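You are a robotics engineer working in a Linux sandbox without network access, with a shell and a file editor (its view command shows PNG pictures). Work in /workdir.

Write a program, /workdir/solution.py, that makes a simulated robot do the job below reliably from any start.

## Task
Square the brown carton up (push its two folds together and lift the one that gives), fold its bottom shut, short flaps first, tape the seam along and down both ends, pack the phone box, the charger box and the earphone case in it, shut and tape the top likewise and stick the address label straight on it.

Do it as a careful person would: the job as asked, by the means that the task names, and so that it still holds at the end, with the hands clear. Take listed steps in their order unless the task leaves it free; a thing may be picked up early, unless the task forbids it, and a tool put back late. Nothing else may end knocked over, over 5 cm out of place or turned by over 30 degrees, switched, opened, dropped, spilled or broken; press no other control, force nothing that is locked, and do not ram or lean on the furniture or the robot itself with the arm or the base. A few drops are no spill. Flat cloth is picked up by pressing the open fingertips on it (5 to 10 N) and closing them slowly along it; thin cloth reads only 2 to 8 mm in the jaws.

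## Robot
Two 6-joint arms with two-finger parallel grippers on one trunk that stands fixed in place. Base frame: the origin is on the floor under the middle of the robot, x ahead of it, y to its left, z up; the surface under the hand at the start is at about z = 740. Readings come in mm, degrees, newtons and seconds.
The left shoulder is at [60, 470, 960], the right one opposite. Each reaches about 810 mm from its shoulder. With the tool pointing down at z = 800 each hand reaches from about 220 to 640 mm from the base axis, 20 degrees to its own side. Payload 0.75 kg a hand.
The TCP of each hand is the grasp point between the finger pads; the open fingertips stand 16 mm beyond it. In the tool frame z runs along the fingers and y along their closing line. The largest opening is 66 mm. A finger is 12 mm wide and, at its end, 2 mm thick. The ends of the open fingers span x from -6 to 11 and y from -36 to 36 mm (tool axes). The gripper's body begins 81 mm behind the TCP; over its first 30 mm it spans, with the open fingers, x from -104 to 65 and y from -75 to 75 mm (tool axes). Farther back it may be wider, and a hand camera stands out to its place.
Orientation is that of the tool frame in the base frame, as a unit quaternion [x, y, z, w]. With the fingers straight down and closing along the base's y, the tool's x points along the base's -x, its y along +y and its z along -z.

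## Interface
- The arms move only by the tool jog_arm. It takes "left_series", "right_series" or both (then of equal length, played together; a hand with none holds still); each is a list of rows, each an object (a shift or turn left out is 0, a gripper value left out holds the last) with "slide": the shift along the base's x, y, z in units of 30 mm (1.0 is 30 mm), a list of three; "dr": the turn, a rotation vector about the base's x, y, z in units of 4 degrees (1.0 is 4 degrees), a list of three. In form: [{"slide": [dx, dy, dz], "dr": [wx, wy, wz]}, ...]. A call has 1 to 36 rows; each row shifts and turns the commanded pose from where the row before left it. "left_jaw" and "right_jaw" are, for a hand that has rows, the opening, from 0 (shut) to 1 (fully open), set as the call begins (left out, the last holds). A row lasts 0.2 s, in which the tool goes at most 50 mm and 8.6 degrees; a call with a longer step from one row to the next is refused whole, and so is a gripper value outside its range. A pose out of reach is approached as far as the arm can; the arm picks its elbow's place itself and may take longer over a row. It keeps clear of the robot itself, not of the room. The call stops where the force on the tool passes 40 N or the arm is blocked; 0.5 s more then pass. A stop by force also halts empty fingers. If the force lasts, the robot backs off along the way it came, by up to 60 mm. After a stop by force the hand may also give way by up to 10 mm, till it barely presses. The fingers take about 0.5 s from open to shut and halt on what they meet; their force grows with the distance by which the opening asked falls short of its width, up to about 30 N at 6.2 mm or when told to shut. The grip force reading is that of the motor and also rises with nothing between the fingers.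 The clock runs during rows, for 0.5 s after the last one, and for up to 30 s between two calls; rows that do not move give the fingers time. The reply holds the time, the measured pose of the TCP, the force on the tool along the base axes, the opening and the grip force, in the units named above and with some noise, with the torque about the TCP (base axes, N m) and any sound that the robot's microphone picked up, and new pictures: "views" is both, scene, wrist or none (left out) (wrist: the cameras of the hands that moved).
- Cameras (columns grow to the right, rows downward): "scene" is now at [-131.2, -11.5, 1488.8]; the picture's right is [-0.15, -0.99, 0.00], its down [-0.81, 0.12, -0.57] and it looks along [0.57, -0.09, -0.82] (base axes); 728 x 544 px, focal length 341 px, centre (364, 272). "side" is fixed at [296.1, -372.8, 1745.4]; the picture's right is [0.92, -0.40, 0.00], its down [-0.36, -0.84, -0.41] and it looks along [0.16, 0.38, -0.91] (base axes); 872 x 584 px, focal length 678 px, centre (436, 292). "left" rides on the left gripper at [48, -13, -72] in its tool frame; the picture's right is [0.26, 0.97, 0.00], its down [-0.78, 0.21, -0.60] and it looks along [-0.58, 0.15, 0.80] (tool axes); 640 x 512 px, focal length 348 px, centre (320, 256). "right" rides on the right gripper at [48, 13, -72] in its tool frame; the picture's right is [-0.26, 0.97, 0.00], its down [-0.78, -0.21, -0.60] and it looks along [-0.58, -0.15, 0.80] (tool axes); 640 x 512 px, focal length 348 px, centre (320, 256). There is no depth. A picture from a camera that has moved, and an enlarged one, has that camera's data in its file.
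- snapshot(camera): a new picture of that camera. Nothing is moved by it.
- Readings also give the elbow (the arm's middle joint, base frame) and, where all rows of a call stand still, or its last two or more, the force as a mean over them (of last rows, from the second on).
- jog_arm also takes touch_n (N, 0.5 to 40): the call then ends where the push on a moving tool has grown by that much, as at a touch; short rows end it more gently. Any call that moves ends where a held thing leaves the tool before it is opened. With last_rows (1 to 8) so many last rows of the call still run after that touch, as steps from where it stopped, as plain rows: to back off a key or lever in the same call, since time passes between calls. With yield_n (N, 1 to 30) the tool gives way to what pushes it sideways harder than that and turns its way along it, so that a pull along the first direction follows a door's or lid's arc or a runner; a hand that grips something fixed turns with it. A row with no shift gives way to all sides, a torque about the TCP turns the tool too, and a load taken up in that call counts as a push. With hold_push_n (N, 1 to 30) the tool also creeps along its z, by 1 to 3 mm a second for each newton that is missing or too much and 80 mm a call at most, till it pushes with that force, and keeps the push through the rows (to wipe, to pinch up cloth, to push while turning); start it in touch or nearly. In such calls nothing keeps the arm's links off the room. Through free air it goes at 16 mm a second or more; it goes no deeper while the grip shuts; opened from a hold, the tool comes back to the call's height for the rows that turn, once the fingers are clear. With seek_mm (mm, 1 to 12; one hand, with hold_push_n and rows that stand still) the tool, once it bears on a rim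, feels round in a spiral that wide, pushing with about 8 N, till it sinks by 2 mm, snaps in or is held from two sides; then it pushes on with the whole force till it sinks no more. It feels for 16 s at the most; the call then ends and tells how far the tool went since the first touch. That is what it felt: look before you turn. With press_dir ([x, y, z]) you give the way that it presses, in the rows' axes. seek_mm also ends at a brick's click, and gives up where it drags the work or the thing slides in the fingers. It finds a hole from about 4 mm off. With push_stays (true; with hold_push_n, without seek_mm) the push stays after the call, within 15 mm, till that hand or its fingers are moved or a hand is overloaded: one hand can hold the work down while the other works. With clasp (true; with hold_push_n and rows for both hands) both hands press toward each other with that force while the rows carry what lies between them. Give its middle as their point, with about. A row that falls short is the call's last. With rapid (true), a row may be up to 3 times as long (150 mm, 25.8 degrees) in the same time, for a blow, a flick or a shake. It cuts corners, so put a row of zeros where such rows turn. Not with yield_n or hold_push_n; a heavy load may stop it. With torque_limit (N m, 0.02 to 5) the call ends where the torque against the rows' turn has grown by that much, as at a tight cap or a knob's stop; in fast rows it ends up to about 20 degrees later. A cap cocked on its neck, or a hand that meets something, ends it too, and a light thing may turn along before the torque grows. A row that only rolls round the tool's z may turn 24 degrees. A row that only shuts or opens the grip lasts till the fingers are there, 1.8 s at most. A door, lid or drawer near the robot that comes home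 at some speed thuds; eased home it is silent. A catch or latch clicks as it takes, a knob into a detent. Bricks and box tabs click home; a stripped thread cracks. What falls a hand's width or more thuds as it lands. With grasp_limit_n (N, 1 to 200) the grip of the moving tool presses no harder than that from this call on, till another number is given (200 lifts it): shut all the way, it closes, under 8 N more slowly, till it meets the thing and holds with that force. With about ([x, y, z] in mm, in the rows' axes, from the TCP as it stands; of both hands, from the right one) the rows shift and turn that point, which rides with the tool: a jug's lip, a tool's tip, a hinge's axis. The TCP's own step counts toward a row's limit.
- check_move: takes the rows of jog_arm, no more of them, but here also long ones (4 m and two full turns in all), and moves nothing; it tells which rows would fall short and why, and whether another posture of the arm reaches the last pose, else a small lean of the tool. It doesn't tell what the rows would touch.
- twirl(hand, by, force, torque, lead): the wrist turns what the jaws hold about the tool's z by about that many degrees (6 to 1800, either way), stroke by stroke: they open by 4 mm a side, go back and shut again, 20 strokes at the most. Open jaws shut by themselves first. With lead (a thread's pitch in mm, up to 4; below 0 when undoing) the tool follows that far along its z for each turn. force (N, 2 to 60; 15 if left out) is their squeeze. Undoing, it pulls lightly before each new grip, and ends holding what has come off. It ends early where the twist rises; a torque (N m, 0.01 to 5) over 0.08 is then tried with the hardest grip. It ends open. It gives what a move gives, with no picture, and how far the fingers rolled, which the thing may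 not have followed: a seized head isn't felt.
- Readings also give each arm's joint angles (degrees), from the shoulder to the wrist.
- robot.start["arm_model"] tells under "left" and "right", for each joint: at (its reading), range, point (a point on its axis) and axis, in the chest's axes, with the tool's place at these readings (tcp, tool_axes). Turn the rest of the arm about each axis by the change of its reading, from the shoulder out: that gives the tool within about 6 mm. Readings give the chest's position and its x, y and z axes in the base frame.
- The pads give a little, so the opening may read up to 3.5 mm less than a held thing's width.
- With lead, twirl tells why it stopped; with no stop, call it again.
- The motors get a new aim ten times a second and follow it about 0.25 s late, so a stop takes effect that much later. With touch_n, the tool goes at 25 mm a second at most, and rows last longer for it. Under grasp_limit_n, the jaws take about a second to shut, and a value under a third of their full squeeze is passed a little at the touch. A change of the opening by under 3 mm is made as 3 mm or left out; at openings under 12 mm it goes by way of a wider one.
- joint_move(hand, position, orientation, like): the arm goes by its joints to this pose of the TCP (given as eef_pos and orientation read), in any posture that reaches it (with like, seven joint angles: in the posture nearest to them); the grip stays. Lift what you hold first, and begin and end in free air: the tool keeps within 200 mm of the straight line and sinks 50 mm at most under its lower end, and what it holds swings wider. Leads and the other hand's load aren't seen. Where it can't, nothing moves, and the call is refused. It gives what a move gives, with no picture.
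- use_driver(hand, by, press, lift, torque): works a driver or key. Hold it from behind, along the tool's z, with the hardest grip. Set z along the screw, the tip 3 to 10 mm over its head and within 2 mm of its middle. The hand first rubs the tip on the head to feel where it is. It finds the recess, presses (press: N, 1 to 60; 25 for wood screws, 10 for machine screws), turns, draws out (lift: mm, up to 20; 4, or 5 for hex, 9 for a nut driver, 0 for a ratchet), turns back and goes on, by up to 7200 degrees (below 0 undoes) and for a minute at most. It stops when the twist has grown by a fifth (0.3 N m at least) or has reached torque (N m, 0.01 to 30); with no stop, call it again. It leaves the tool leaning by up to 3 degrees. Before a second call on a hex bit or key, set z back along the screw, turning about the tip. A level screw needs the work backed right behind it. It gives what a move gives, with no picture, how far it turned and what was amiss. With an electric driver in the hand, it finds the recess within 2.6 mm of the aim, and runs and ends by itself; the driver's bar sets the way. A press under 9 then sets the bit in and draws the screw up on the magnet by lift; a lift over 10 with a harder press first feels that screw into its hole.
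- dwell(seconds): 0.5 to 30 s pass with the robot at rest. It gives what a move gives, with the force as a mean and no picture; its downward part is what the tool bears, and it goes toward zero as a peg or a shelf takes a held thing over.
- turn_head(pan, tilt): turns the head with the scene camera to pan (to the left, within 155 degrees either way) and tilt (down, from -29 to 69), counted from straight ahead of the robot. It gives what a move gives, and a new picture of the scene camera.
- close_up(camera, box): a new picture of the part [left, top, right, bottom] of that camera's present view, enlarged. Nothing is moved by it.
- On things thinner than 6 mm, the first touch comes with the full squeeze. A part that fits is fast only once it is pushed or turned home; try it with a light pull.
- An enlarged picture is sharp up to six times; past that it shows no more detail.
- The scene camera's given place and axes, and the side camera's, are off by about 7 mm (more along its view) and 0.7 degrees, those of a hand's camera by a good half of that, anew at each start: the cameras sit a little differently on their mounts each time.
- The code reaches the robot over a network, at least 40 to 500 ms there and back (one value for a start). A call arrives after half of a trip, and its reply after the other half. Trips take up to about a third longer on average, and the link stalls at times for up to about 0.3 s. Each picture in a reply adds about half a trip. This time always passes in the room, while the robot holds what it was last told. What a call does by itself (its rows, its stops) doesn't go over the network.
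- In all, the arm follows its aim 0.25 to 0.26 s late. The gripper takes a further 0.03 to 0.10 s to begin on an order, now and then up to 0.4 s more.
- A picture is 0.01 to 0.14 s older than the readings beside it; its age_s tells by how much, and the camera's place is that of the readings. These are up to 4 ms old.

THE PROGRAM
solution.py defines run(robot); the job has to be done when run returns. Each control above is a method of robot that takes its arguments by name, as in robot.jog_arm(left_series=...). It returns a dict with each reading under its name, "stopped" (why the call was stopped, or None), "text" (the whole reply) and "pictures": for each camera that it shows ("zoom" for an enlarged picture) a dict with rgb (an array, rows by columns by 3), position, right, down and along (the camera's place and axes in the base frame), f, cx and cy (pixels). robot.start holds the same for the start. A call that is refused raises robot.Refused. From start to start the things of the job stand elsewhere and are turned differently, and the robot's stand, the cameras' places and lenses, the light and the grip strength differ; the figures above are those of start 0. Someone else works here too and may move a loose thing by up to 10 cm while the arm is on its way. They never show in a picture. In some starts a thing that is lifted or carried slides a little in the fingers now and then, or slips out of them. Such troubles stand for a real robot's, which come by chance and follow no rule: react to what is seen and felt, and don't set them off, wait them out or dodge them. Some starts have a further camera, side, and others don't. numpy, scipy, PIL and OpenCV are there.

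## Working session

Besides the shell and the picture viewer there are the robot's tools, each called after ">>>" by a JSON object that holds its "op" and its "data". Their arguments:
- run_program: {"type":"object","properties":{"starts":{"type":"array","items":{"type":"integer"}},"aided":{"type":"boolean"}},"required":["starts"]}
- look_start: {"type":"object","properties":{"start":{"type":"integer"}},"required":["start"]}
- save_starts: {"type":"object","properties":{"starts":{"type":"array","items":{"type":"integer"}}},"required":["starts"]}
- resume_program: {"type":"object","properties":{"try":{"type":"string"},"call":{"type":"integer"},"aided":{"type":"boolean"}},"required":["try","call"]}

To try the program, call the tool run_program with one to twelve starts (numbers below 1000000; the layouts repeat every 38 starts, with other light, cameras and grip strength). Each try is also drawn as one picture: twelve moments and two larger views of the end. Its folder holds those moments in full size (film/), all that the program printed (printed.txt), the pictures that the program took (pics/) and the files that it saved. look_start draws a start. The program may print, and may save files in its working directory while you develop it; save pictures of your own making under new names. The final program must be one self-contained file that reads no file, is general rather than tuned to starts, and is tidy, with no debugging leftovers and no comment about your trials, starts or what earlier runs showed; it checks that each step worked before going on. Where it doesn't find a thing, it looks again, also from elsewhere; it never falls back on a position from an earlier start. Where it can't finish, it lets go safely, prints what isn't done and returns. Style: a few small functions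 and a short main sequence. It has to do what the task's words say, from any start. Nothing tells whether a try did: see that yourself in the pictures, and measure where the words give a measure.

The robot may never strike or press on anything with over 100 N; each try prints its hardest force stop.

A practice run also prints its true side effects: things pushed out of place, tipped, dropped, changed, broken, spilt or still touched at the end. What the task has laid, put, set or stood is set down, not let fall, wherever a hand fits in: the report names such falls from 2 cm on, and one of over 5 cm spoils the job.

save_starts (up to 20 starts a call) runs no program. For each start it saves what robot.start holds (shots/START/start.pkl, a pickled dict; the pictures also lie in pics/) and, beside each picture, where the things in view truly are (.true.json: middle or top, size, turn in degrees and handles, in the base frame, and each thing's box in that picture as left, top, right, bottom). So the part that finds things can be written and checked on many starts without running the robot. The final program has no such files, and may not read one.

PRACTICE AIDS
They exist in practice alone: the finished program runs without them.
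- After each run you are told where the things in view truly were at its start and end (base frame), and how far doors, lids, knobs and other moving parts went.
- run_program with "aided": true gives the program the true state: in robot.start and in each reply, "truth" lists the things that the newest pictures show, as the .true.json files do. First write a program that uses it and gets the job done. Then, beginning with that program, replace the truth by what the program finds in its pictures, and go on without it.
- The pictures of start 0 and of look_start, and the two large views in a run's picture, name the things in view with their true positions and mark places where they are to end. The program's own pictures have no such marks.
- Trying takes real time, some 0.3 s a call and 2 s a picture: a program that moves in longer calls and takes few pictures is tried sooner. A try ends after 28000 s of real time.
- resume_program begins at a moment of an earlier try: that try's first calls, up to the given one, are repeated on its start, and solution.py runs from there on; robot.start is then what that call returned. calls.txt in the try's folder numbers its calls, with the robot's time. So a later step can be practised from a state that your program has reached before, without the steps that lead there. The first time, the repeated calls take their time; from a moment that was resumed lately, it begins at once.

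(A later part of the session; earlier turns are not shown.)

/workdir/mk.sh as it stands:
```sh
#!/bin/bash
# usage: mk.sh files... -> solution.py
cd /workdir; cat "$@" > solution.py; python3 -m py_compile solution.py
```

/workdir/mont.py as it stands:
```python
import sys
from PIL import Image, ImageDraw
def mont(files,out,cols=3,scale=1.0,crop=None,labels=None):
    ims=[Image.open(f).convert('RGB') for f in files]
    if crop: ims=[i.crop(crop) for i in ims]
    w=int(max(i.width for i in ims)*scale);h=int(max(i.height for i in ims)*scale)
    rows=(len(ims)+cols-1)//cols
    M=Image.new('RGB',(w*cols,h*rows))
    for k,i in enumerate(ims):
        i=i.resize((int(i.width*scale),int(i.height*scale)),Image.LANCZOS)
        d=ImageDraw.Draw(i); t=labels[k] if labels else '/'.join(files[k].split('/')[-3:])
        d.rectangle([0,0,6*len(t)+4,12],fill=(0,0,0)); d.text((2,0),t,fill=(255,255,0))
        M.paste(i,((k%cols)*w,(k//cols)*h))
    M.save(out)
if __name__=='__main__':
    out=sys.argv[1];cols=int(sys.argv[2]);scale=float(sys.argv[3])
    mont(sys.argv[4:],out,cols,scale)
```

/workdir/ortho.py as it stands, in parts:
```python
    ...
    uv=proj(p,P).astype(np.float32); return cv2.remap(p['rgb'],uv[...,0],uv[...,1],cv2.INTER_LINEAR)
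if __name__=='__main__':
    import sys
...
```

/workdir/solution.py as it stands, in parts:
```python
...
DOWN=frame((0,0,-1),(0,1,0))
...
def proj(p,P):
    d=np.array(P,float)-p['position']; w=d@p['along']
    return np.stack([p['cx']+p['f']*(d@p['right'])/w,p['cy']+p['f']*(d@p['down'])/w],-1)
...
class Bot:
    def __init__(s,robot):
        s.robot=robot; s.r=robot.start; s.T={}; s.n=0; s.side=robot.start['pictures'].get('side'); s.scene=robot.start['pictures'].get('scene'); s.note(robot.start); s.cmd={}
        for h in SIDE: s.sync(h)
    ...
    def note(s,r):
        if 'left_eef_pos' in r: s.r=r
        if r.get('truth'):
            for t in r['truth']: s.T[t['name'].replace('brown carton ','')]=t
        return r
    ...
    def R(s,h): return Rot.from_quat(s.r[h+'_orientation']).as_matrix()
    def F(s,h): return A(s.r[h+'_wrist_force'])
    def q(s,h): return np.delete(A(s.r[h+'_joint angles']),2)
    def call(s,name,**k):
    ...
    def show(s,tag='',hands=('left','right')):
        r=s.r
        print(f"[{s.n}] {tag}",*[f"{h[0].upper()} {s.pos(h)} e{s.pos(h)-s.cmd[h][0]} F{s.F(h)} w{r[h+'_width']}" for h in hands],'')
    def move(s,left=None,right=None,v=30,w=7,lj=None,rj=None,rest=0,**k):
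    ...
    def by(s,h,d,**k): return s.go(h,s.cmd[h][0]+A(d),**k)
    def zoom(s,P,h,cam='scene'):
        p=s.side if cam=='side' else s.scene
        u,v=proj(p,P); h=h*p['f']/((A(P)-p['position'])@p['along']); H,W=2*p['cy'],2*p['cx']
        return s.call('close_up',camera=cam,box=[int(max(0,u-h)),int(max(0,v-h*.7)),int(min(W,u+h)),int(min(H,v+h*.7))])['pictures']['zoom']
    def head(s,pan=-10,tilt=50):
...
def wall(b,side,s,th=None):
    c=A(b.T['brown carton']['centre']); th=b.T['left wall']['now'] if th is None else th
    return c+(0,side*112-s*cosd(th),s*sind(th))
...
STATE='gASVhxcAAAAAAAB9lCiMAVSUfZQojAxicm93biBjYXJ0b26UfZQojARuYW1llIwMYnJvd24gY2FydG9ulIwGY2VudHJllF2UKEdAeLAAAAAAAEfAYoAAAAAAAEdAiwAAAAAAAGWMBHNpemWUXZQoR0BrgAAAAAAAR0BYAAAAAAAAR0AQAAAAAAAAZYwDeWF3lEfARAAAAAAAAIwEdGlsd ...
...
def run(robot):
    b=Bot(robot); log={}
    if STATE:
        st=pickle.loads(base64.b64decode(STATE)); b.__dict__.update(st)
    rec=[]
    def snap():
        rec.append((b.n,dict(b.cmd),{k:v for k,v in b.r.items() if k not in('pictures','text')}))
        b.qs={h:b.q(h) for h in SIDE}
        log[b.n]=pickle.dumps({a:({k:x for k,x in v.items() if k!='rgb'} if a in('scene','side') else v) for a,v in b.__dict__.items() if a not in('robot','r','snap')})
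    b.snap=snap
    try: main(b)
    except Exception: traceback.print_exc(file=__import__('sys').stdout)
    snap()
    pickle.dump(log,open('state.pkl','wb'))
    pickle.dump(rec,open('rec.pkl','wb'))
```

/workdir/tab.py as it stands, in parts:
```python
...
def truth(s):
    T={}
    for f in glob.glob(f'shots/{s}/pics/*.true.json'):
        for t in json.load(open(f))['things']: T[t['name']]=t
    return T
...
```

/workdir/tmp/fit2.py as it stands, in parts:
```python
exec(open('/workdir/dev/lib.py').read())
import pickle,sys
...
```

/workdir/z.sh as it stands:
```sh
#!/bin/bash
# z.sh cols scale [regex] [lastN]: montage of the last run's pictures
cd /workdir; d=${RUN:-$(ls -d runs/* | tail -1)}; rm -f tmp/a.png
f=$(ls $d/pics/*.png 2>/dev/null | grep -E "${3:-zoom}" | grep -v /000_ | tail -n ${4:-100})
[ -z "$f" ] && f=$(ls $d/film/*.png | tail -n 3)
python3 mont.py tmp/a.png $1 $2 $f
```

```bash
cd /workdir; mkdir -p src x
cat > src/core.py <<'E'
"""Squares a flat carton up, tapes its bottom, packs it, tapes its top and labels it."""
import math
from collections import namedtuple

import cv2
import numpy as np
from scipy.optimize import least_squares
from scipy.spatial.transform import Rotation

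X, Y, Z = np.eye(3)
ZERO = np.zeros(3)
TABLE = 740.0


class Trouble(Exception):
    """A step did not work out."""


# ---------------------------------------------------------------- geometry

# A place, an orientation, and the force that the hand is to exert there.
Pose = namedtuple('Pose', 'p R force', defaults=(ZERO,))


def vec(*values):
    return np.array(values, float)


def norm(v):
    return float(np.linalg.norm(v))


def unit(v):
    return np.asarray(v, float) / norm(v)


def sin(degrees):
    return math.sin(math.radians(degrees))


def cos(degrees):
    return math.cos(math.radians(degrees))


def wrap(degrees, period=360):
    return (degrees + period / 2) % period - period / 2


def level(yaw):
    """The horizontal direction with this yaw."""
    return vec(cos(yaw), sin(yaw), 0)


def yaw_of(v):
    return math.degrees(math.atan2(v[1], v[0]))


def at_height(p, z):
    return vec(p[0], p[1], z)


def turn(axis, degrees):
    return Rotation.from_rotvec(unit(axis) * math.radians(degrees)).as_matrix()


def turn_between(a, b):
    """Rotation vector in degrees that takes orientation a to b."""
    return np.degrees(Rotation.from_matrix(b @ a.T).as_rotvec())


def frame(z, x=None, y=None):
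    """The orientation with this z axis whose x or y axis is nearest to the one given."""
    z = unit(z)
    x = unit(np.cross(np.cross(z, x) if y is None else y, z))
    return np.c_[x, np.cross(z, x), z]


def blend(a, b, s):
    R = Rotation.from_rotvec(np.radians(turn_between(a.R, b.R)) * s).as_matrix() @ a.R
    return Pose(a.p + s * (b.p - a.p), R, a.force + s * (b.force - a.force))


def shifted(pose, shift, force=ZERO):
    return Pose(pose.p + shift, pose.R, force)


# ---------------------------------------------------------------- arms

SHOULDER = vec(60, -470, 960)       # of the right arm; the left one is its mirror image
UPPER_ARM, FOREARM, HAND, ELBOW_SET = 305.9, 300.0, 200.0, 11.31
JOINT_LOW = vec(-173, -102, 28, -173, -103, -173)
JOINT_HIGH = vec(173, 68, 176, 173, 124, 173)
STIFFNESS = vec(1.5, 2.6, 2.9, 0.9, 1.8, 0.17) * 1000       # N mm per degree
FRICTION = vec(0.1, 0.53, 0.4, 0.17, 0.2, 0.15)             # degrees by which a moving joint trails
SAG = 2.8                                                   # N of its own weight that the arm does not make up for
FINGERTIPS = Pose(vec(0, 0, 16), np.eye(3))


class Arm:
    """Kinematics of one arm, and the aims that make its soft joints follow a path and press as asked.

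    Poses are those of the working frame: the fingertips, or the part of a held thing that does the work.
    """

    def __init__(self, name):
        self.name = name
        self.side = 1 if name == 'left' else -1
        self.mirror = np.diag([1.0, -self.side, 1.0])
        self.work = FINGERTIPS
        self.load = 0.0
        self.force = ZERO
        self.way = np.zeros(6)
        self.trim = np.zeros(6)
        self.joints = self.goal = self.aim = self.width = None

    def tcp(self, q):
        upper, fore = 90 - q[1] - ELBOW_SET, 90 - q[1] - q[2]
        wrist = (level(q[0]) * (UPPER_ARM * cos(upper) + FOREARM * cos(fore))
                 + Z * (UPPER_ARM * sin(upper) + FOREARM * sin(fore)))
        T = (Rotation.from_euler('ZY', [q[0], -fore], degrees=True)
             * Rotation.from_euler('XYX', q[3:], degrees=True)).as_matrix()
        R = np.c_[-T[:, 2], T[:, 1], T[:, 0]]
        return Pose(self.mirror @ (SHOULDER + wrist + HAND * R[:, 2]), self.mirror @ R @ self.mirror)

    def pose_at(self, q):
        p, R, _ = self.tcp(q)
        return Pose(p + R @ self.work.p, R @ self.work.R)

    @property
    def pose(self):
        """Where the working frame is."""
        return self.pose_at(self.joints)

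    @property
    def target(self):
        """Where the working frame was last sent."""
        return self.pose_at(self.goal)._replace(force=self.force)

    def postures(self, pose):
        """The joint angles, within their ranges, that put the working frame at this pose."""
        R = pose.R @ self.work.R.T
        wrist = self.mirror @ (pose.p - R @ self.work.p - HAND * R[:, 2]) - SHOULDER
        span, out = norm(wrist), norm(wrist[:2])
        if not 60 < span < UPPER_ARM + FOREARM:
            return []
        upper = math.atan2(wrist[2], out) + math.acos((UPPER_ARM ** 2 + span ** 2 - FOREARM ** 2) / (2 * UPPER_ARM * span))
        fore = math.degrees(math.atan2(wrist[2] - UPPER_ARM * math.sin(upper), out - UPPER_ARM * math.cos(upper)))
        q1, q2 = yaw_of(wrist), 90 - math.degrees(upper) - ELBOW_SET
        R = self.mirror @ R @ self.mirror
        T = Rotation.from_euler('ZY', [q1, -fore], degrees=True).as_matrix().T @ np.c_[R[:, 2], R[:, 1], -R[:, 0]]
        q4, q6 = yaw_of((-T[2, 0], T[1, 0])), yaw_of((T[0, 2], T[0, 1]))
        q5 = math.degrees(math.acos(np.clip(T[0, 0], -1, 1)))
        both = [vec(q1, q2, 90 - fore - q2, *w) for w in ((q4, q5, q6), (wrap(q4 + 180), -q5, wrap(q6 + 180)))]
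        return [q for q in both if np.all(q > JOINT_LOW) and np.all(q < JOINT_HIGH)]

    def nearest(self, pose, q, within=360):
        found = [c for c in self.postures(pose) if np.abs(c - q).max() < within]
        if not found:
            raise Trouble(f'the {self.name} hand cannot reach {np.round(pose.p)}')
        return min(found, key=lambda c: np.abs(c - q).sum())

    def levers(self, q, point):
        """Shift in mm, per radian of each joint, of a point fixed in the tool frame."""
        places = [self.tcp(q + 0.01 * step) for step in np.vstack([np.zeros(6), np.eye(6)])]
        places = np.array([p + R @ point for p, R, _ in places])
        return (places[1:] - places[0]) / math.radians(0.01)

    def lead_to(self, q, force):
        """The aim for the next row: ahead of q by what friction, weight and the wanted force take up."""
        step = q - self.goal
        self.way = np.clip(self.way + step / 0.08, -1, 1)
        self.trim = self.trim * math.exp(-np.abs(step[:3]).max() / 15)
        self.goal, self.force = q, force
        torque = self.levers(q, vec(0, 0, -0.7 * HAND))[:, 2] * SAG
        if self.load or force.any():
            torque += self.levers(q, self.work.p) @ force + self.levers(q, self.work.p / 2)[:, 2] * self.load
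        return self.tcp(q + self.way * FRICTION + self.trim + torque / STIFFNESS)

    def lag(self):
        """How far the working frame is short of where it was sent."""
        return self.target.p - self.pose.p


def row_count(a, b, mm, degrees):
    return max(1, math.ceil(max(norm(b.p - a.p) / mm, norm(turn_between(a.R, b.R)) / degrees,
                                norm(b.force - a.force) / 3) - 1e-6))


class Rig:
    """The robot, with moves along poses for one arm or both."""

    def __init__(self, robot):
        self.robot = robot
        self.left, self.right = self.arms = Arm('left'), Arm('right')
        self.heard = []
        self.read(robot.start)
        for arm in self.arms:
            self.restart(arm)
            arm.aim = Pose(arm.aim.p + 8 * Z, frame(-Z, y=Y))

    def read(self, reply):
        for arm in self.arms:
            if arm.name + '_width' in reply:
                arm.joints = np.delete(vec(*reply[arm.name + '_joint angles']), 2)
                arm.width = reply[arm.name + '_width']
        for line in reply['text'].split('\n'):
            if line.startswith('heard:'):
                self.heard += line[6:].replace(',', ' ').split()
        return reply

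    def call(self, control, **arguments):
        try:
            return self.read(getattr(self.robot, control)(**arguments))
        except self.robot.Refused as refusal:
            raise Trouble(f'{control} was refused: {refusal}')

    @staticmethod
    def restart(arm):
        """After a stop the controller goes on from where the arm is."""
        arm.goal, arm.aim, arm.force = arm.joints, arm.tcp(arm.joints), ZERO
        arm.way, arm.trim = np.zeros(6), np.zeros(6)

    def move(self, paths, speed=25, jaws=None, rest=0, **options):
        """Takes the arms along their paths, {arm: pose or poses}, in step; speed is in mm a row."""
        paths = {arm: [path] if isinstance(path, Pose) else list(path) for arm, path in paths.items()}
        here = {arm: arm.target for arm in paths}
        tracks = {arm: [(arm.goal, arm.force)] for arm in paths}
        for i in range(max(map(len, paths.values()))):
            there = {arm: path[min(i, len(path) - 1)] for arm, path in paths.items()}
            rows = max(row_count(here[arm], there[arm], speed, min(6, 2 + speed / 5)) for arm in paths)
            for arm, track in tracks.items():
                for row in range(1, rows + 1):
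                    pose = blend(here[arm], there[arm], row / rows)
                    track.append((arm.nearest(pose, track[-1][0], within=50), pose.force))
            here = there
        self.play({arm: track[1:] + track[-1:] * rest for arm, track in tracks.items()}, jaws, **options)

    def swing(self, poses, jaws=None):
        """Takes the arms to their poses, {arm: pose}, with every joint turning evenly; for free air."""
        ends = {arm: arm.nearest(pose, arm.goal * vec(1, 1, 1, 0, 0, 0) + vec(0, 0, 0, 0, 60, 0))
                for arm, pose in poses.items()}
        rows = max(1 + int(np.abs((end - arm.goal) / vec(4, 4, 4, 7, 7, 8)).max()) for arm, end in ends.items())
        self.play({arm: [(arm.goal + (end - arm.goal) * row / rows, ZERO) for row in range(1, rows + 1)]
                   for arm, end in ends.items()}, jaws)

    def play(self, tracks, jaws=None, **options):
        """Sends rows that lead the arms through their tracks of (joint angles, force)."""
        series = {arm: [] for arm in tracks}
        for steps in zip(*tracks.values()):
            aims = {arm: arm.lead_to(*step) for arm, step in zip(tracks, steps)}
            parts = max(row_count(arm.aim, aim, 48, 8.3) for arm, aim in aims.items())
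            for arm, aim in aims.items():
                series[arm] += parts * [{'slide': list((aim.p - arm.aim.p) / 30 / parts),
                                         'dr': list(turn_between(arm.aim.R, aim.R) / 4 / parts)}]
                arm.aim = aim
        options.update({arm.name + '_jaw': float(np.clip(mm / 66, 0, 1)) for arm, mm in (jaws or {}).items()})
        for first in range(0, max(map(len, series.values())), 36):
            reply = self.call('jog_arm', **{arm.name + '_series': rows[first:first + 36]
                                            for arm, rows in series.items()}, **options)
            if reply['stopped'] or 'out of reach' in reply['text']:
                for arm in self.arms if reply['stopped'] else tracks:
                    self.restart(arm)
                raise Trouble(reply['stopped'] or 'an arm was in its own way or the other one\'s')

    def settle(self, *arms, within=1.5):
        """Corrects what the arms, in free air, are off by."""
        for _ in range(3):
            off = [arm for arm in arms if norm(arm.lag()) > within]
            if not off:
                break
            for arm in off:
                error = arm.goal - arm.joints
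                large = np.abs(error) > 0.07
                arm.trim = arm.trim + error * large * np.where(error * arm.way > 0, 1, 0.6)
                arm.way = np.where(large, np.sign(error), arm.way)
            self.play({arm: [(arm.goal, arm.force)] for arm in off})

    def reach(self, paths, **options):
        self.move(paths, **options)
        self.settle(*paths)

    def grip(self, arm, opening, **options):
        """Sets the opening in mm and gives the fingers time."""
        self.play({arm: [(arm.goal, arm.force)] * 4}, {arm: opening}, **options)

    def wait(self, seconds):
        self.call('dwell', seconds=seconds)

E
cat > x/wrap.py <<'E'
import pickle,base64,traceback,sys
np.set_printoptions(precision=1,suppress=True,linewidth=220)
class DevRig(Rig):
    def __init__(s,robot):
        s.T={}; s.n=0; s.log={}; s.depth=0; s.rec=[]; s.dev={}; s.side=robot.start['pictures'].get('side'); s.scene=robot.start['pictures'].get('scene')
        Rig.__init__(s,robot)
    def read(s,r):
        if 'left_width' in r: s.r={k:v for k,v in r.items() if k not in('pictures','truth')}
        for t in r.get('truth') or []: s.T[t['name'].replace('brown carton ','')]=t
        for l in r['text'].split('\n'):
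            if l.startswith('heard') and s.dev.get('hear',1) or 'out of reach' in l: print('TEXT',s.n,l[:200])
        if r.get('stopped'): print('STOP',s.n,r['stopped'][:110])
        if 'scene' in r.get('pictures',{}): s.scene=r['pictures']['scene']
        return Rig.read(s,r)
    def snap(s):
        s.log[s.n]=pickle.dumps({a:({k:x for k,x in v.items() if k!='rgb'} if a in('scene','side') and v else v) for a,v in s.__dict__.items() if a not in('robot','log','rec')})
    def call(s,c,**k):
        s.n+=1; r=Rig.call(s,c,**k)
        s.rec.append((s.n,[(a.goal,a.joints,a.aim,a.force,a.way,a.trim) for a in s.arms]))
        if c!='jog_arm': s.snap()
        return r
    def play(s,*a,**k):
        Rig.play(s,*a,**k); s.snap()
    def F(s,a): return vec(*s.r[a.name+'_wrist_force'])
    def show(s,tag='',*arms):
        print(f'[{s.n}] {tag}',*[f'{a.name[0].upper()}{a.pose.p.round()} lag{a.lag().round()} F{s.F(a).round()} w{a.width:.0f}' for a in arms or s.arms])
    def zoom(s,P,h,cam='scene'):
        p=s.side if cam=='side' else s.scene
        if p is None: return
        d=np.array(P,float)-p['position']; w=d@p['along']; u=p['cx']+p['f']*(d@p['right'])/w; v=p['cy']+p['f']*(d@p['down'])/w
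        h=h*p['f']/w; H,W=2*p['cy'],2*p['cx']
        if 'DRY' not in globals(): return s.call('close_up',camera=cam,box=[int(max(0,u-h)),int(max(0,v-h*.7)),int(min(W,u+h)),int(min(H,v+h*.7))])['pictures']['zoom']
    def carton(s,tag=''):
        T=s.T; c=T.get('brown carton',{})
        print(f'[{s.n}]',tag,'ctn',c.get('centre'),c.get('yaw'),c.get('tilt'),'th',T['left wall']['now'],' '.join(f"{''.join(w[0] if w!='back' else 'k' for w in k.split()[:2])}={t['now']:.0f}" for k,t in sorted(T.items()) if 'flap' in k and abs(t.get('now',0))>=2.5))
class Unp(pickle.Unpickler):
    def find_class(s,m,n): return globals()[n] if m.split('.')[0] not in('numpy','builtins','collections','copyreg') else super().find_class(m,n)
def run(robot):
    import io,types
    sys.modules.setdefault(Arm.__module__,types.ModuleType(Arm.__module__))
    for k,v in list(globals().items()):
        if isinstance(v,type) and v.__module__==Arm.__module__: setattr(sys.modules[Arm.__module__],k,v)
    b=DevRig(robot)
    if STATE:
        st=Unp(io.BytesIO(base64.b64decode(STATE))).load()
        if 'cmd' in st:
            b.T=st['T']; b.n=st['n']; b.side=st['side']; b.scene=st['scene']; b.dev['old']=st
            for a in b.arms:
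                p,R=st['cmd'][a.name]; a.aim=Pose(p+8*Z,R@turn(Y,0))
        else: b.__dict__.update(st)
    try: main(b)
    except Exception: traceback.print_exc(file=sys.stdout,limit=-4); b.show('end')
    pickle.dump(b.log,open('state.pkl','wb')); pickle.dump(b.rec,open('rec.pkl','wb'))
E
cat > mk.py <<'E'
#!/usr/bin/env python3
# mk.py [run:call] experiment.py : all of src/ + x/util.py + experiment + harness
import sys,pickle,base64,glob,py_compile,os
os.chdir('/workdir'); a=sys.argv[1:]; st=''
if ':' in a[0]:
    r,c=a.pop(0).split(':'); r,_,s=r.partition('_'); d=glob.glob(f'runs/{int(r):03d}_start{s or "*"}')[0]
    log=pickle.load(open(d+'/state.pkl','rb')); c=int(c) if c else max(log)
    st=base64.b64encode(log[c]).decode(); print(d,c)
src=[f'src/{n}.py' for n in open('src/ORDER').read().split()]
open('solution.py','w').write(''.join(open(f).read()+'\n' for f in src+['x/util.py']+a)+f'STATE={st!r}\n'+open('x/wrap.py').read())
py_compile.compile('solution.py',doraise=True)
os.system('python3 dry.py')
E
cat > dry.py <<'E'
#!/usr/bin/env python3
"""kinematic dry run of solution.py (ideal arms): only exceptions are printed"""
import sys,io,contextlib,pickle,os
os.chdir('/workdir'); sys.path.insert(0,'.'); from tab import truth
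T=list(truth(25).values()); d=pickle.load(open('shots/25/start.pkl','rb'))
G={'__name__':'sol','DRY':True}; exec(compile(open('solution.py').read(),'solution.py','exec'),G); np=G['np']; os.chdir('tmp')
class Fake:
    class Refused(Exception): pass
    start=dict(d,truth=T)
    def __getattr__(s,n): return lambda **k: dict(stopped=None,text='',pictures=dict(d['pictures'],zoom=d['pictures']['scene']))
play=G['Rig'].play; worst={}
def fake(s,tracks,*a,**k):
    for arm,t in tracks.items():
        Q=np.array([q for q,f in t]); w=worst.setdefault(arm.name,[Q.min(0),Q.max(0)]); w[0]=np.minimum(w[0],Q.min(0)); w[1]=np.maximum(w[1],Q.max(0))
    play(s,tracks,*a,**k)
    for arm in s.arms: arm.joints=arm.goal
G['Rig'].play=fake
if G['STATE']:
    import base64
    st=G['Unp'](io.BytesIO(base64.b64decode(G['STATE']))).load()
    if 'cmd' in st:
        Fake.start=dict(Fake.start)
        for h in('left','right'): Fake.start[h+'_joint angles']=np.insert(st['qs'][h] if 'qs' in st else G['Arm'](h).postures(G['Pose'](st['cmd'][h][0]+16*st['cmd'][h][1][:,2],st['cmd'][h][1]))[0],2,0)
buf=io.StringIO()
with contextlib.redirect_stdout(buf): G['run'](Fake())
t=buf.getvalue()
if 'Traceback' in t: print(t[t.index('Traceback'):][-900:])
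print('dry',*[f'{k}: {v[0].round()} .. {v[1].round()}' for k,v in worst.items()])
E
echo core > src/ORDER
cat > x/util.py <<'E'
def tv(x): return np.array(x,float)
def true_flat(b):
    """centre of the flat carton and the direction from its right fold to its left one"""
    w=b.T['back wall']; a=level(yaw_of(w['axis'])-90)
    return at_height(tv(w['centre'])+a*75,TABLE),a
E
cat > x/m1.py <<'E'
def main(b):
    rng=np.random.default_rng(0); L,R=b.arms
    for i in range(14):
        P={a:Pose(vec(400,a.side*230,930)+rng.uniform(-1,1,3)*(70,70,50),frame(-Z+rng.uniform(-.5,.5,3),y=Y)) for a in b.arms}
        if i==7:
            for a in b.arms:
                t=a.tcp(a.goal); b.call('joint_move',hand=a.name,position=list(t.p),orientation=list(Rotation.from_matrix(t.R).as_quat())); print('jm',a.tcp(a.joints).p-t.p); a.aim=t
        b.move(P); e=[a.lag() for a in b.arms]; n=b.n; b.settle(L,R); e2=[a.lag() for a in b.arms]; n=b.n-n
        b.move({a:shifted(a.target,rng.normal(size=3)*15) for a in b.arms},speed=8)
        print(i,*e,'|',n,*[round(norm(x),1) for x in e2],'|',*[a.lag() for a in b.arms])
E
./mk.py x/m1.py
```

```text
Traceback (most recent call last):
  File "solution.py", line 358, in run
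    try: main(b)
         ~~~~^^^
  File "solution.py", line 303, in main
    b.move(P); e=[a.lag() for a in b.arms]; n=b.n; b.settle(L,R); e2=[a.lag() for a in b.arms]; n=b.n-n
    ~~~~~~^^^
  File "solution.py", line 234, in move
    track.append((arm.nearest(pose, track[-1][0], within=50), pose.force))
                  ~~~~~~~~~~~^^^^^^^^^^^^^^^^^^^^^^^^^^^^^^^
  File "solution.py", line 159, in nearest
    raise Trouble(f'the {self.name} hand cannot reach {np.round(pose.p)}')
sol.Trouble: the left hand cannot reach [408. 189. 898.]
[0] end L[330. 126. 992.] lag[0. 0. 0.] F[-0.  1.  0.] w66 R[ 458. -274.  958.] lag[0. 0. 0.] F[-0.  0.  0.] w66

dry
```

>>> {"op": "run_program", "data": {"starts": [25], "aided": true}}

```text
start 25: the program ran to its end; ended at 0 s after 0 calls; force stops 0; side effects: none; picture: runs/056_start25/film.png
truly, at the start (base frame, mm): brown carton middle [430.0, -145.0, 742.0], turned -90.0 degrees; phone box middle [320.0, 80.0, 757.0], turned -88.0 degrees; brown carton inside top [388.0, -145.0, 818.0], turned -90.0 degrees; charger box middle [396.0, 152.0, 757.0], turned 4.0 degrees; earphone case middle [604.0, -40.0, 752.0], turned -114.0 degrees; address label middle [585.0, 80.0, 815.0], turned -90.0 degrees; brown carton back wall middle [430.0, -295.0, 751.0], turned to 178.0 degrees (shut 90.0, open 0.0); brown carton back top flap middle [516.0, -295.0, 751.0], turned to 0.0 degrees (shut 90.0, open 0.0); brown carton back bottom flap middle [344.0, -295.0, 751.0], turned to 0.0 degrees (shut 90.0, open 0.0); brown carton front top flap middle [516.0, -145.0, 742.0], turned to 0.0 degrees (shut 90.0, open 0.0); brown carton left wall middle [430.0, -110.0, 748.0], turned to 2.0 degrees (shut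 90.0, open 0.0); brown carton left top flap middle [512.0, -110.0, 748.0], turned to 0.0 degrees (shut 90.0, open 0.0); brown carton front bottom flap middle [344.0, -145.0, 742.0], turned to 0.0 degrees (shut 90.0, open 0.0); brown carton left bottom flap middle [348.0, -110.0, 748.0], turned to 0.0 degrees (shut 90.0, open 0.0); blue tape gun middle [464.0, -543.0, 769.0], turned 5.0 degrees; yellow test lead middle [325.0, 336.0, 743.0]
truly, at the end (base frame, mm): brown carton middle [430.0, -145.0, 742.0], turned -90.0 degrees; phone box middle [320.0, 80.0, 757.0], turned -88.0 degrees; brown carton inside top [388.0, -145.0, 818.0], turned -90.0 degrees; charger box middle [396.0, 152.0, 757.0], turned 4.0 degrees; earphone case middle [604.0, -40.0, 752.0], turned -114.0 degrees; address label middle [585.0, 80.0, 815.0], turned -90.0 degrees; brown carton back wall middle [430.0, -295.0, 751.0], turned to 178.0 degrees (shut 90.0, open 0.0); brown carton back top flap middle [516.0, -295.0, 751.0], turned to 0.0 degrees (shut 90.0, open 0.0); brown carton back bottom flap middle [344.0, -295.0, 751.0], turned to 0.0 degrees (shut 90.0, open 0.0); brown carton front top flap middle [516.0, -145.0, 742.0], turned to 0.0 degrees (shut 90.0, open 0.0); brown carton left wall middle [430.0, -110.0, 748.0], turned to 2.0 degrees (shut 90.0, open 0.0); brown carton left top flap middle [512.0, -110.0, 748.0], turned to 0.0 degrees (shut 90.0, open 0.0); brown carton front bottom flap middle [344.0, -145.0, 742.0], turned to 0.0 degrees (shut 90.0, open 0.0); brown carton left bottom flap middle [348.0, -110.0, 748.0], turned to 0.0 degrees (shut 90.0, open 0.0); blue tape gun middle [464.0, -543.0, 769.0], turned 5.0 degrees; yellow test lead middle [325.0, 336.0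, 743.0]
truly, parts that move: brown carton back wall turns from 90 (shut) to 0 (open) degrees: 178 at the start, 178 to 178 on the way, 178 at the end; brown carton back top flap turns from 90 (shut) to 0 (open) degrees: 0 at the start, 0 to 0 on the way, 0 at the end; brown carton back bottom flap turns from 90 (shut) to 0 (open) degrees: 0 at the start, 0 to 0 on the way, 0 at the end; brown carton front top flap turns from 90 (shut) to 0 (open) degrees: 0 at the start, 0 to 0 on the way, 0 at the end; brown carton left wall turns from 90 (shut) to 0 (open) degrees: 2 at the start, 2 to 2 on the way, 2 at the end; brown carton left top flap turns from 90 (shut) to 0 (open) degrees: 0 at the start, 0 to 0 on the way, 0 at the end; brown carton front bottom flap turns from 90 (shut) to 0 (open) degrees: 0 at the start, 0 to 0 on the way, 0 at the end; brown carton left bottom flap turns from 90 (shut) to 0 (open) degrees: 0 at the start, 0 to 0 on the way, 0 at the end
Traceback (most recent call last):
  File "solution.py", line 358, in run
    try: main(b)
         ~~~~^^^
  File "solution.py", line 303, in main
    b.move(P); e=[a.lag() for a in b.arms]; n=b.n; b.settle(L,R); e2=[a.lag() for a in b.arms]; n=b.n-n
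    ~~~~~~^^^
  File "solution.py", line 234, in move
    track.append((arm.nearest(pose, track[-1][0], within=50), pose.force))
                  ~~~~~~~~~~~^^^^^^^^^^^^^^^^^^^^^^^^^^^^^^^
  File "solution.py", line 159, in nearest
    raise Trouble(f'the {self.name} hand cannot reach {np.round(pose.p)}')
<run_path>.Trouble: the left hand cannot reach [408. 189. 898.]
[0] end L[330. 126. 992.] lag[0. 0. 0.] F[-0.  1.  0.] w66 R[ 458. -274.  958.] lag[0. 0. 0.] F[-0.  0.  0.] w66
```

```bash
cd /workdir; sed -i 's/vec(400,a.side\*230,930)/vec(370,a.side*290,930)/; s/uniform(-.5,.5,3)/uniform(-.3,.3,3)/' x/m1.py; ./mk.py x/m1.py
```

```text
dry left: [ 10. -12.  80. -32.  36.   8.] .. [ 49.  30. 135.  12.  93.  52.] right: [ 20. -16.  84. -19.  52.  16.] .. [ 51.  16. 128.  13.  95.  55.]
```

>>> {"op": "run_program", "data": {"starts": [25], "aided": true}}

```text
start 25: the program ran to its end; ended at 95 s after 65 calls; force stops 0; side effects: none; picture: runs/057_start25/film.png
truly, at the start (base frame, mm): brown carton middle [430.0, -145.0, 742.0], turned -90.0 degrees; phone box middle [320.0, 80.0, 757.0], turned -88.0 degrees; brown carton inside top [388.0, -145.0, 818.0], turned -90.0 degrees; charger box middle [396.0, 152.0, 757.0], turned 4.0 degrees; earphone case middle [604.0, -40.0, 752.0], turned -114.0 degrees; address label middle [585.0, 80.0, 815.0], turned -90.0 degrees; brown carton back wall middle [430.0, -295.0, 751.0], turned to 178.0 degrees (shut 90.0, open 0.0); brown carton back top flap middle [516.0, -295.0, 751.0], turned to 0.0 degrees (shut 90.0, open 0.0); brown carton back bottom flap middle [344.0, -295.0, 751.0], turned to 0.0 degrees (shut 90.0, open 0.0); brown carton front top flap middle [516.0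, -145.0, 742.0], turned to 0.0 degrees (shut 90.0, open 0.0); brown carton left wall middle [430.0, -110.0, 748.0], turned to 2.0 degrees (shut 90.0, open 0.0); brown carton left top flap middle [512.0, -110.0, 748.0], turned to 0.0 degrees (shut 90.0, open 0.0); brown carton front bottom flap middle [344.0, -145.0, 742.0], turned to 0.0 degrees (shut 90.0, open 0.0); brown carton left bottom flap middle [348.0, -110.0, 748.0], turned to 0.0 degrees (shut 90.0, open 0.0); blue tape gun middle [464.0, -543.0, 769.0], turned 5.0 degrees; yellow test lead middle [325.0, 336.0, 743.0]
truly, at the end (base frame, mm): brown carton middle [430.0, -145.0, 742.0], turned -90.0 degrees; phone box middle [320.0, 80.0, 757.0], turned -88.0 degrees; brown carton inside top [388.0, -145.0, 818.0], turned -90.0 degrees; charger box middle [396.0, 152.0, 757.0], turned 4.0 degrees; earphone case middle [604.0, -40.0, 752.0], turned -114.0 degrees; address label middle [585.0, 80.0, 815.0], turned -90.0 degrees; yellow test lead middle [325.0, 336.0, 743.0]; white test lead middle [430.0, 339.0, 742.0]; brown carton back bottom flap middle [344.0, -295.0, 751.0], turned to 0.0 degrees (shut 90.0, open 0.0); yellow banana plug middle [303.0, 483.0, 746.0], turned 0.0 degrees; yellow banana plug middle [347.0, 483.0, 746.0], turned 0.0 degrees; brown carton back wall middle [430.0, -295.0, 751.0], turned to 178.0 degrees (shut 90.0, open 0.0); brown carton front bottom flap middle [344.0, -145.0, 742.0], turned to 0.0 degrees (shut 90.0, open 0.0); brown carton left bottom flap middle [348.0, -110.0, 748.0], turned to 0.0 degrees (shut 90.0, open 0.0); white usb plug middle [408.0, 481.0, 744.0], turned 0.0 degrees; brown carton left wall middle [430.0, -110.0, 748.0], turned to 2.0 degrees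 (shut 90.0, open 0.0)
truly, parts that move: brown carton back wall turns from 90 (shut) to 0 (open) degrees: 178 at the start, 178 to 178 on the way, 178 at the end; brown carton back top flap turns from 90 (shut) to 0 (open) degrees: 0 at the start, 0 to 0 on the way, 0 at the end; brown carton back bottom flap turns from 90 (shut) to 0 (open) degrees: 0 at the start, 0 to 0 on the way, 0 at the end; brown carton front top flap turns from 90 (shut) to 0 (open) degrees: 0 at the start, 0 to 0 on the way, 0 at the end; brown carton left wall turns from 90 (shut) to 0 (open) degrees: 2 at the start, 2 to 2 on the way, 2 at the end; brown carton left top flap turns from 90 (shut) to 0 (open) degrees: 0 at the start, 0 to 0 on the way, 0 at the end; brown carton front bottom flap turns from 90 (shut) to 0 (open) degrees: 0 at the start, 0 to 0 on the way, 0 at the end; brown carton left bottom flap turns from 90 (shut) to 0 (open) degrees: 0 at the start, 0 to 0 on the way, 0 at the end
0 [-0.2 -2.   4. ] [-0.1 -1.8  3. ] | 3 1.0 2.2 | [0.6 1.4 2.6] [0.1 0.4 0.6]
1 [ 0.7 -1.1  0.9] [ 1.6 -1.8 -0.4] | 3 0.7 0.9 | [-0.8  1.5  1.1] [0.6 0.2 0.2]
2 [-0.3 -0.9  5. ] [-1.   1.5  1.8] | 3 1.8 1.4 | [ 0.9  1.  -0.6] [-1.  -0.7  0.5]
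3 [ 3.2 -0.5  1.6] [ 1.2 -0.5  0.3] | 3 1.8 0.4 | [-1.5  1.6  0.1] [-1.5 -0.5  0.3]
4 [-0.2  0.4  0.9] [-1.4 -1.8  1.8] | 2 1.1 0.5 | [-2.6  0.7  1.2] [ 0.3  1.7 -0.3]
5 [ 1.3 -1.1  2.3] [-0.   1.   1.4] | 3 0.9 2.1 | [-0.4  0.3  0.4] [ 0.1 -0.1  0.9]
6 [-1.4  0.6  0.2] [-0.1  0.4  4. ] | 3 1.1 1.1 | [-0.   0.3  0.8] [-0.  -2.4 -0. ]
jm [-0.1 -0.2 -1.2]
jm [-0.3  1.5 -2.7]
7 [ 1.1 -0.6  3.5] [ 0.3 -0.8  3.9] | 3 0.8 1.2 | [ 0.3 -0.6  0.5] [ 0.1 -0.4  1. ]
8 [ 0.3 -0.2  2.2] [ 0.1 -0.9  0.5] | 3 0.7 0.3 | [ 0.6 -0.2  0.9] [0.2 0.3 0.7]
9 [1.  0.9 3.9] [-0.  -0.7  3.9] | 3 0.9 1.2 | [-1.   0.5  0.4] [ 1.6 -0.4 -2.3]
10 [ 1.5 -0.4  2.6] [1.4 1.4 1.1] | 3 1.0 2.7 | [-1.5 -0.9  1.3] [-0.2 -0.1  1.4]
11 [ 0.4 -2.2  4.3] [0.5 0.7 2.3] | 1 1.1 0.8 | [-0.3  0.9  0.1] [-0.4 -0.4  1.1]
12 [0.1 0.5 4.2] [-1.   0.9  1. ] | 1 0.6 1.2 | [0.5 0.9 0.3] [0.5 0.9 1.3]
13 [ 0.5 -0.3  2.8] [ 2.5 -0.5  2. ] | 1 1.1 1.4 | [-0.8  0.7 -1. ] [-0.1 -0.2  0.7]
```

```bash
cd /workdir; cat > x/load.py <<'E'
import sys,pickle,io,glob,types,numpy as np
G={'__name__':'sol'}
exec(''.join(open(f'/workdir/src/{n}.py').read()+'\n' for n in open('/workdir/src/ORDER').read().split())+open('/workdir/x/util.py').read()+'STATE=""\n'+open('/workdir/x/wrap.py').read(),G)
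globals().update({k:v for k,v in G.items() if k!='__name__'})
def rec(run): return Unp(open(glob.glob(f'/workdir/runs/{run:03d}_*')[0]+'/rec.pkl','rb')).load()
E
python3 - <<'E'
exec(open('/workdir/x/load.py').read()); np.set_printoptions(precision=2)
r=rec(57)
for k in (0,1):
    E=[];W=[]
    for (n0,a),(n,b) in zip(r,r[1:]):
        if np.abs(b[k][0]-a[k][0]).max()>6: E.append(b[k][0]-b[k][1]); W.append(b[k][4])
    E=np.array(E);W=np.array(W); print(len(E),E.mean(0),E.std(0),(E*W).mean(0))
a=Arm('left'); q=vec(30,10,100,0,70,30); print(a.levers(q,vec(0,0,-140))[:,2]*2.8/STIFFNESS)
E
```

```text
15 [ 0.   -0.29 -0.12 -0.08  0.09  0.25] [0.15 0.18 0.29 0.14 0.31 0.18] [-0.05  0.09  0.11  0.07  0.17  0.01]
14 [-0.03 -0.23 -0.03  0.   -0.01  0.06] [0.22 0.35 0.38 0.16 0.34 0.37] [0.08 0.02 0.14 0.05 0.07 0.15]
[ 0.   -0.42 -0.27  0.    0.    0.  ]
```

```bash
cd /workdir; sed -i 's/^FRICTION = vec(0.1, 0.53, 0.4, 0.17, 0.2, 0.15) /FRICTION = vec(0.1, 0.58, 0.48, 0.2, 0.26, 0.2) /; s/^SAG = 2.8 /SAG = 4.2 /' src/core.py
cat > x/p1.py <<'E'
def leaning(toward, lean, x=None, y=None):
    """Fingers down, the hand tipped toward this horizontal direction."""
    return frame(-Z*cos(lean)-toward*sin(lean), x=x, y=y)
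def drag(b,goal,ga):
    L,R=b.arms; c,a=true_flat(b); n=np.cross(a,Z)
    RL=leaning(Y,35,x=-Y); RR=leaning(-Y,15,x=-X)
    def P(c,a,z,f=0,d=ZERO): 
        n=np.cross(a,Z); F=(-Z+d*.4)*f
        return {L:Pose(c+a*140-n*20+Z*z,RL,F),R:Pose(c-a*120+Z*z,RR,F)}
    d=unit(goal-c)
    b.move(P(c,a,90),jaws={L:0,R:0}); b.move(P(c,a,14),speed=15); b.move(P(c,a,14,4),speed=10); b.show('press')
    b.move(P(goal,ga,14,4,d),speed=12); b.show('dragged'); b.move(P(goal,ga,14)); b.move(P(goal,ga,70)); print(true_flat(b))
def main(b):
    L,R=b.arms
    b.call('turn_head',pan=-20,tilt=55)
    drag(b,vec(375,-170,TABLE),Y)
    c,a=true_flat(b)
    if 'DRY' in globals(): c=vec(375,-170,TABLE)
    n=np.cross(a,Z); F0=c+a*185
    def left(th,out=0,z=0,f=ZERO): return Pose(F0+a*(7+out)+Z*z,leaning(a,np.interp(th,(20,80),(12,40)),x=-a),f)
    def corner(th): return F0-a*(220+150*cos(th))+Z*(150*sin(th))
    def right(th,out=0,z=0,f=ZERO):
        lean=np.interp(th,(10,90,125),(-8,20,25)); Rr=leaning(a,lean,x=a)
        return Pose(corner(th)-Rr[:,0]*(8+out)+Z*z,Rr,f)
    b.move({L:left(0,15,60),R:right(0,15,60)},jaws={L:44,R:44})
    b.reach({L:left(0,15,12),R:right(0,15,12)},speed=15)
    b.move({L:left(0,15,0,-3*Z),R:right(0,15,0,-3*Z)},speed=6); b.show('down'); b.zoom(corner(0),90)
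    zl,zr=-L.lag()[2],-R.lag()[2]
    b.move({L:left(0,0,zl,-2*Z-a*6),R:right(0,0,zr,-1*Z+a*6)},speed=4); b.show('touch'); b.carton()
    b.move({L:left(0,0,zl,-2*Z-a*14),R:right(0,0,zr,a*14)},speed=4); b.show('squeeze'); b.carton()
    for th in (8,16,25,40,55,70,85):
        d=unit(F0-corner(th)); f=np.interp(th,(10,40,90),(16,10,6))
        b.move({L:left(th,0,zl,-2*Z-a*f*(d@a)),R:right(th,0,zr,d*f)},speed=8); b.show(th); b.carton()
        if th in(25,55,85): b.zoom(corner(th),130)
E
./mk.py x/p1.py
```

```text
dry left: [44. 19. 59.  2. 28. 56.] .. [ 52.  58.  97.  73.  85. 136.] right: [ 11.  11.  84. -13.  29.  -8.] .. [ 45.  28. 127.  28.  80. 139.]
```

>>> {"op": "run_program", "data": {"starts": [25], "aided": true}}

```text
start 25: the program ran to its end; ended at 41 s after 24 calls; force stops 0; side effects: none; picture: runs/058_start25/film.png
truly, at the start (base frame, mm): brown carton middle [430.0, -145.0, 742.0], turned -90.0 degrees; phone box middle [320.0, 80.0, 757.0], turned -88.0 degrees; brown carton inside top [388.0, -145.0, 818.0], turned -90.0 degrees; charger box middle [396.0, 152.0, 757.0], turned 4.0 degrees; earphone case middle [604.0, -40.0, 752.0], turned -114.0 degrees; address label middle [585.0, 80.0, 815.0], turned -90.0 degrees; brown carton back wall middle [430.0, -295.0, 751.0], turned to 178.0 degrees (shut 90.0, open 0.0); brown carton back top flap middle [516.0, -295.0, 751.0], turned to 0.0 degrees (shut 90.0, open 0.0); brown carton back bottom flap middle [344.0, -295.0, 751.0], turned to 0.0 degrees (shut 90.0, open 0.0); brown carton front top flap middle [516.0, -145.0, 742.0], turned to 0.0 degrees (shut 90.0, open 0.0); brown carton left wall middle [430.0, -110.0, 748.0], turned to 2.0 degrees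 (shut 90.0, open 0.0); brown carton left top flap middle [512.0, -110.0, 748.0], turned to 0.0 degrees (shut 90.0, open 0.0); brown carton front bottom flap middle [344.0, -145.0, 742.0], turned to 0.0 degrees (shut 90.0, open 0.0); brown carton left bottom flap middle [348.0, -110.0, 748.0], turned to 0.0 degrees (shut 90.0, open 0.0); blue tape gun middle [464.0, -543.0, 769.0], turned 5.0 degrees; yellow test lead middle [325.0, 336.0, 743.0]
truly, at the end (base frame, mm): brown carton middle [406.0, -75.0, 742.0], turned -91.0 degrees; phone box middle [315.0, 108.0, 757.0], turned -91.0 degrees; brown carton inside top [364.0, -75.0, 819.0], turned -91.0 degrees; charger box middle [396.0, 152.0, 757.0], turned 4.0 degrees; earphone case middle [604.0, -40.0, 752.0], turned -114.0 degrees; address label middle [585.0, 80.0, 815.0], turned -90.0 degrees; brown carton left wall middle [407.0, -40.0, 749.0], turned to 2.0 degrees (shut 90.0, open 0.0); brown carton left top flap middle [489.0, -41.0, 749.0], turned to 0.2 degrees (shut 90.0, open 0.0); brown carton left bottom flap middle [324.0, -39.0, 748.0], turned to 0.6 degrees (shut 90.0, open 0.0); brown carton front top flap middle [492.0, -77.0, 743.0], turned to 0.2 degrees (shut 90.0, open 0.0); brown carton front bottom flap middle [320.0, -74.0, 742.0], turned to -0.2 degrees (shut 90.0, open 0.0); brown carton back wall middle [404.0, -225.0, 751.0], turned to 178.0 degrees (shut 90.0, open 0.0); brown carton back top flap middle [490.0, -226.0, 752.0], turned to -1.1 degrees (shut 90.0, open 0.0); brown carton back bottom flap middle [318.0, -224.0, 751.0], turned to 0.5 degrees (shut 90.0, open 0.0); label feeder middle [611.0, 80.0, 777.0], turned -90.0 degrees; blue tape gun middle [464.0, -543.0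, 769.0], turned 5.0 degrees
truly, parts that move: brown carton back wall turns from 90 (shut) to 0 (open) degrees: 178 at the start, 178 to 178 on the way, 178 at the end; brown carton back top flap turns from 90 (shut) to 0 (open) degrees: 0 at the start, -1.1 to 0 on the way, -1.1 at the end; brown carton back bottom flap turns from 90 (shut) to 0 (open) degrees: 0 at the start, 0 to 0.5 on the way, 0.5 at the end; brown carton front top flap turns from 90 (shut) to 0 (open) degrees: 0 at the start, 0 to 0.3 on the way, 0.2 at the end; brown carton left wall turns from 90 (shut) to 0 (open) degrees: 2 at the start, 2 to 2 on the way, 2 at the end; brown carton left top flap turns from 90 (shut) to 0 (open) degrees: 0 at the start, 0 to 0.2 on the way, 0.2 at the end; brown carton front bottom flap turns from 90 (shut) to 0 (open) degrees: 0 at the start, -0.2 to 0 on the way, -0.2 at the end; brown carton left bottom flap turns from 90 (shut) to 0 (open) degrees: 0 at the start, 0 to 0.6 on the way, 0.6 at the end
ag[-3.  2.  2.] F[ 8. -1.  4.] w0
(array([ 380., -173.,  740.]), array([0., 1., 0.]))
[13] down L[379.  34. 742.] lag[ 1.  0. -2.] F[-4.  7. 14.] w44 R[ 380. -381.  740.] lag[-0.  1. -3.] F[-4. -2. 23.] w42
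[15] touch L[383.  21. 742.] lag[-3. -2. -0.] F[-10.  20.   7.] w44 R[ 385. -366.  744.] lag[-5. -0. -2.] F[-3. -7. -3.] w44
[15]  ctn [380.0, -97.0, 742.0] -89.0 0 th 2.0 
[16] squeeze L[384.  19. 743.] lag[-4. -0. -1.] F[-8. 23.  3.] w44 R[ 387. -366.  745.] lag[-7.  0. -3.] F[  3. -12.  -4.] w44
[16]  ctn [382.0, -98.0, 744.0] -89.0 0 th 2.0 
[17] 8 L[385.  18. 744.] lag[-5.  1. -2.] F[-4. 21.  1.] w44 R[ 385. -366.  762.] lag[-5.  2.  1.] F[ -0. -15.  -7.] w44
[17]  ctn [382.0, -99.0, 749.0] -89.0 3 th 2.0 
[18] 16 L[385.  17. 745.] lag[-5.  2. -3.] F[ 1. 14.  0.] w44 R[ 386. -365.  783.] lag[-6.  5.  1.] F[ -0. -15.  -6.] w44
[18]  ctn [383.0, -99.0, 755.0] -89.0 6 th 2.0 
[19] 25 L[386.  18. 742.] lag[-6.  1. -0.] F[ 9.  1. -2.] w44 R[ 386. -360.  805.] lag[-6.  8.  1.] F[  1. -16.  -4.] w44
[19]  ctn [383.0, -98.0, 761.0] -89.0 10 th 2.0 
[21] 40 L[394.  26. 743.] lag[-14.  -7.  -1.] F[8. 5. 2.] w44 R[ 389. -345.  840.] lag[-9. 14. -0.] F[  2. -16.  -3.] w44
[21]  ctn [389.0, -88.0, 772.0] -90.0 15 th 2.0 
[22] 55 L[402.  35. 744.] lag[-22. -16.  -1.] F[ 7. 11.  5.] w44 R[ 394. -328.  866.] lag[-14.  26.   1.] F[ -6. -24.   5.] w44
[22]  ctn [394.0, -77.0, 781.0] -90.0 19 th 2.0 
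STOP 24 stopped in row 5 (right hand): the arm was blocked (hand on something outside); the commanded pose is now the 
Traceback (most recent call last):
  File "solution.py", line 328, in main
    b.move({L:left(th,0,zl,-2*Z-a*f*(d@a)),R:right(th,0,zr,d*f)},speed=8); b.show(th); b.carton()
    ~~~~~~^^^^^^^^^^^^^^^^^^^^^^^^^^^^^^^^^^^^^^^^^^^^^^^^^^^^^^^^^^^^^^^
  File "solution.py", line 236, in move
    self.play({arm: track[1:] + track[-1:] * rest for arm, track in tracks.items()}, jaws, **options)
    ~~~~~~~~~^^^^^^^^^^^^^^^^^^^^^^^^^^^^^^^^^^^^^^^^^^^^^^^^^^^^^^^^^^^^^^^^^^^^^^^^^^^^^^^^^^^^^^^^
  File "solution.py", line 354, in play
    Rig.play(s,*a,**k); s.snap()
    ~~~~~~~~^^^^^^^^^^
  File "solution.py", line 263, in play
    raise Trouble(reply['stopped'] or 'an arm was in its own way or the other one\'s')
<run_path>.Trouble: stopped in row 5 (right hand): the arm was blocked (hand on something outside); the commanded pose is now the measured one
[24] end L[416.  46. 745.] lag[0. 0. 0.] F[-3.  4.  3.] w44 R[ 404. -313.  885.] lag[0. 0. 0.] F[4. 2. 1.] w44
```

```bash
cd /workdir; ./z.sh 3 0.55; grep -h -E "squeeze|\] (30|60|90) " runs/02[0-4]_start25/printed.txt runs/01[0-9]_start25/printed.txt | cut -c1-170 | head -40
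```

```text
[15] squeeze L [392.7 -24.8 763.7] e[  2.5 -10.4  31.6] F[-7.1  5.9 25.4] w53.2 R [ 392.9 -417.9  758.6] e[-1.3 -1.4  4.9] F[ 3.1 -2.2 -0.6] w52.8 
[17] 30 ctn [386.0, -143.0, 761.0] -90.0 10 in [344.0, -130.0, 836.0] kw=178 lw=2
[19] 60 ctn [383.0, -147.0, 742.0] -92.0 0 in [341.0, -145.0, 819.0] kw=122 lw=58
[21] 90 ctn [379.0, -152.0, 743.0] -92.0 1 in [337.0, -149.0, 820.0] kw=90 lw=90
[12] squeeze L [395.6 -31.4 762.4] e[6.9 7.8 8.6] F[-10.6  15.8  15.1] w52.5 R [ 389.  -390.   769.3] e[ 0.3 -9.1  2.1] F[ 2.6 -5.8  0.7] w66.1 
[14] 30 ctn [396.0, -150.0, 764.0] -92.0 12 in [354.0, -133.0, 840.0] kw=178 lw=2
[15] 60 ctn [397.0, -144.0, 790.0] -92.0 26 in [356.0, -109.0, 859.0] kw=178 lw=2
[16] 90 ctn [401.0, -137.0, 804.0] -90.0 35 in [359.0, -93.0, 867.0] kw=178 lw=2
[12] squeeze L [389.5 -34.2 761.8] e[4.  4.1 8. ] F[-6.5  9.1 11. ] w52.8 R [ 384.6 -436.   756.9] e[ -0.9 -22.8   6.6] F[ -8.9 -16.6  19. ] w50.8 
[13] 30 ctn [391.0, -154.0, 761.0] -92.0 10 in [349.0, -140.0, 836.0] kw=178 lw=2
[14] 60 ctn [396.0, -155.0, 742.0] -91.0 0 in [354.0, -154.0, 818.0] kw=125 lw=55
[15] 90 ctn [396.0, -157.0, 742.0] -91.0 0 in [354.0, -156.0, 818.0] kw=94 lw=86
[12] squeeze L [394.8 -35.1 762.3] e[5.1 3.1 8.5] F[-6.5 10.9 12.9] w53.2 R [ 399.9 -419.1  764.8] e[  1.1 -24.    6. ] F[ -2.8 -15.2  13. ] w54.2 
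[13] 30 ctn [393.0, -155.0, 761.0] -92.0 10 in [351.0, -139.0, 837.0] kw=178 lw=2
[14] 60 ctn [397.0, -147.0, 780.0] -92.0 20 in [356.0, -119.0, 852.0] kw=178 lw=2
```

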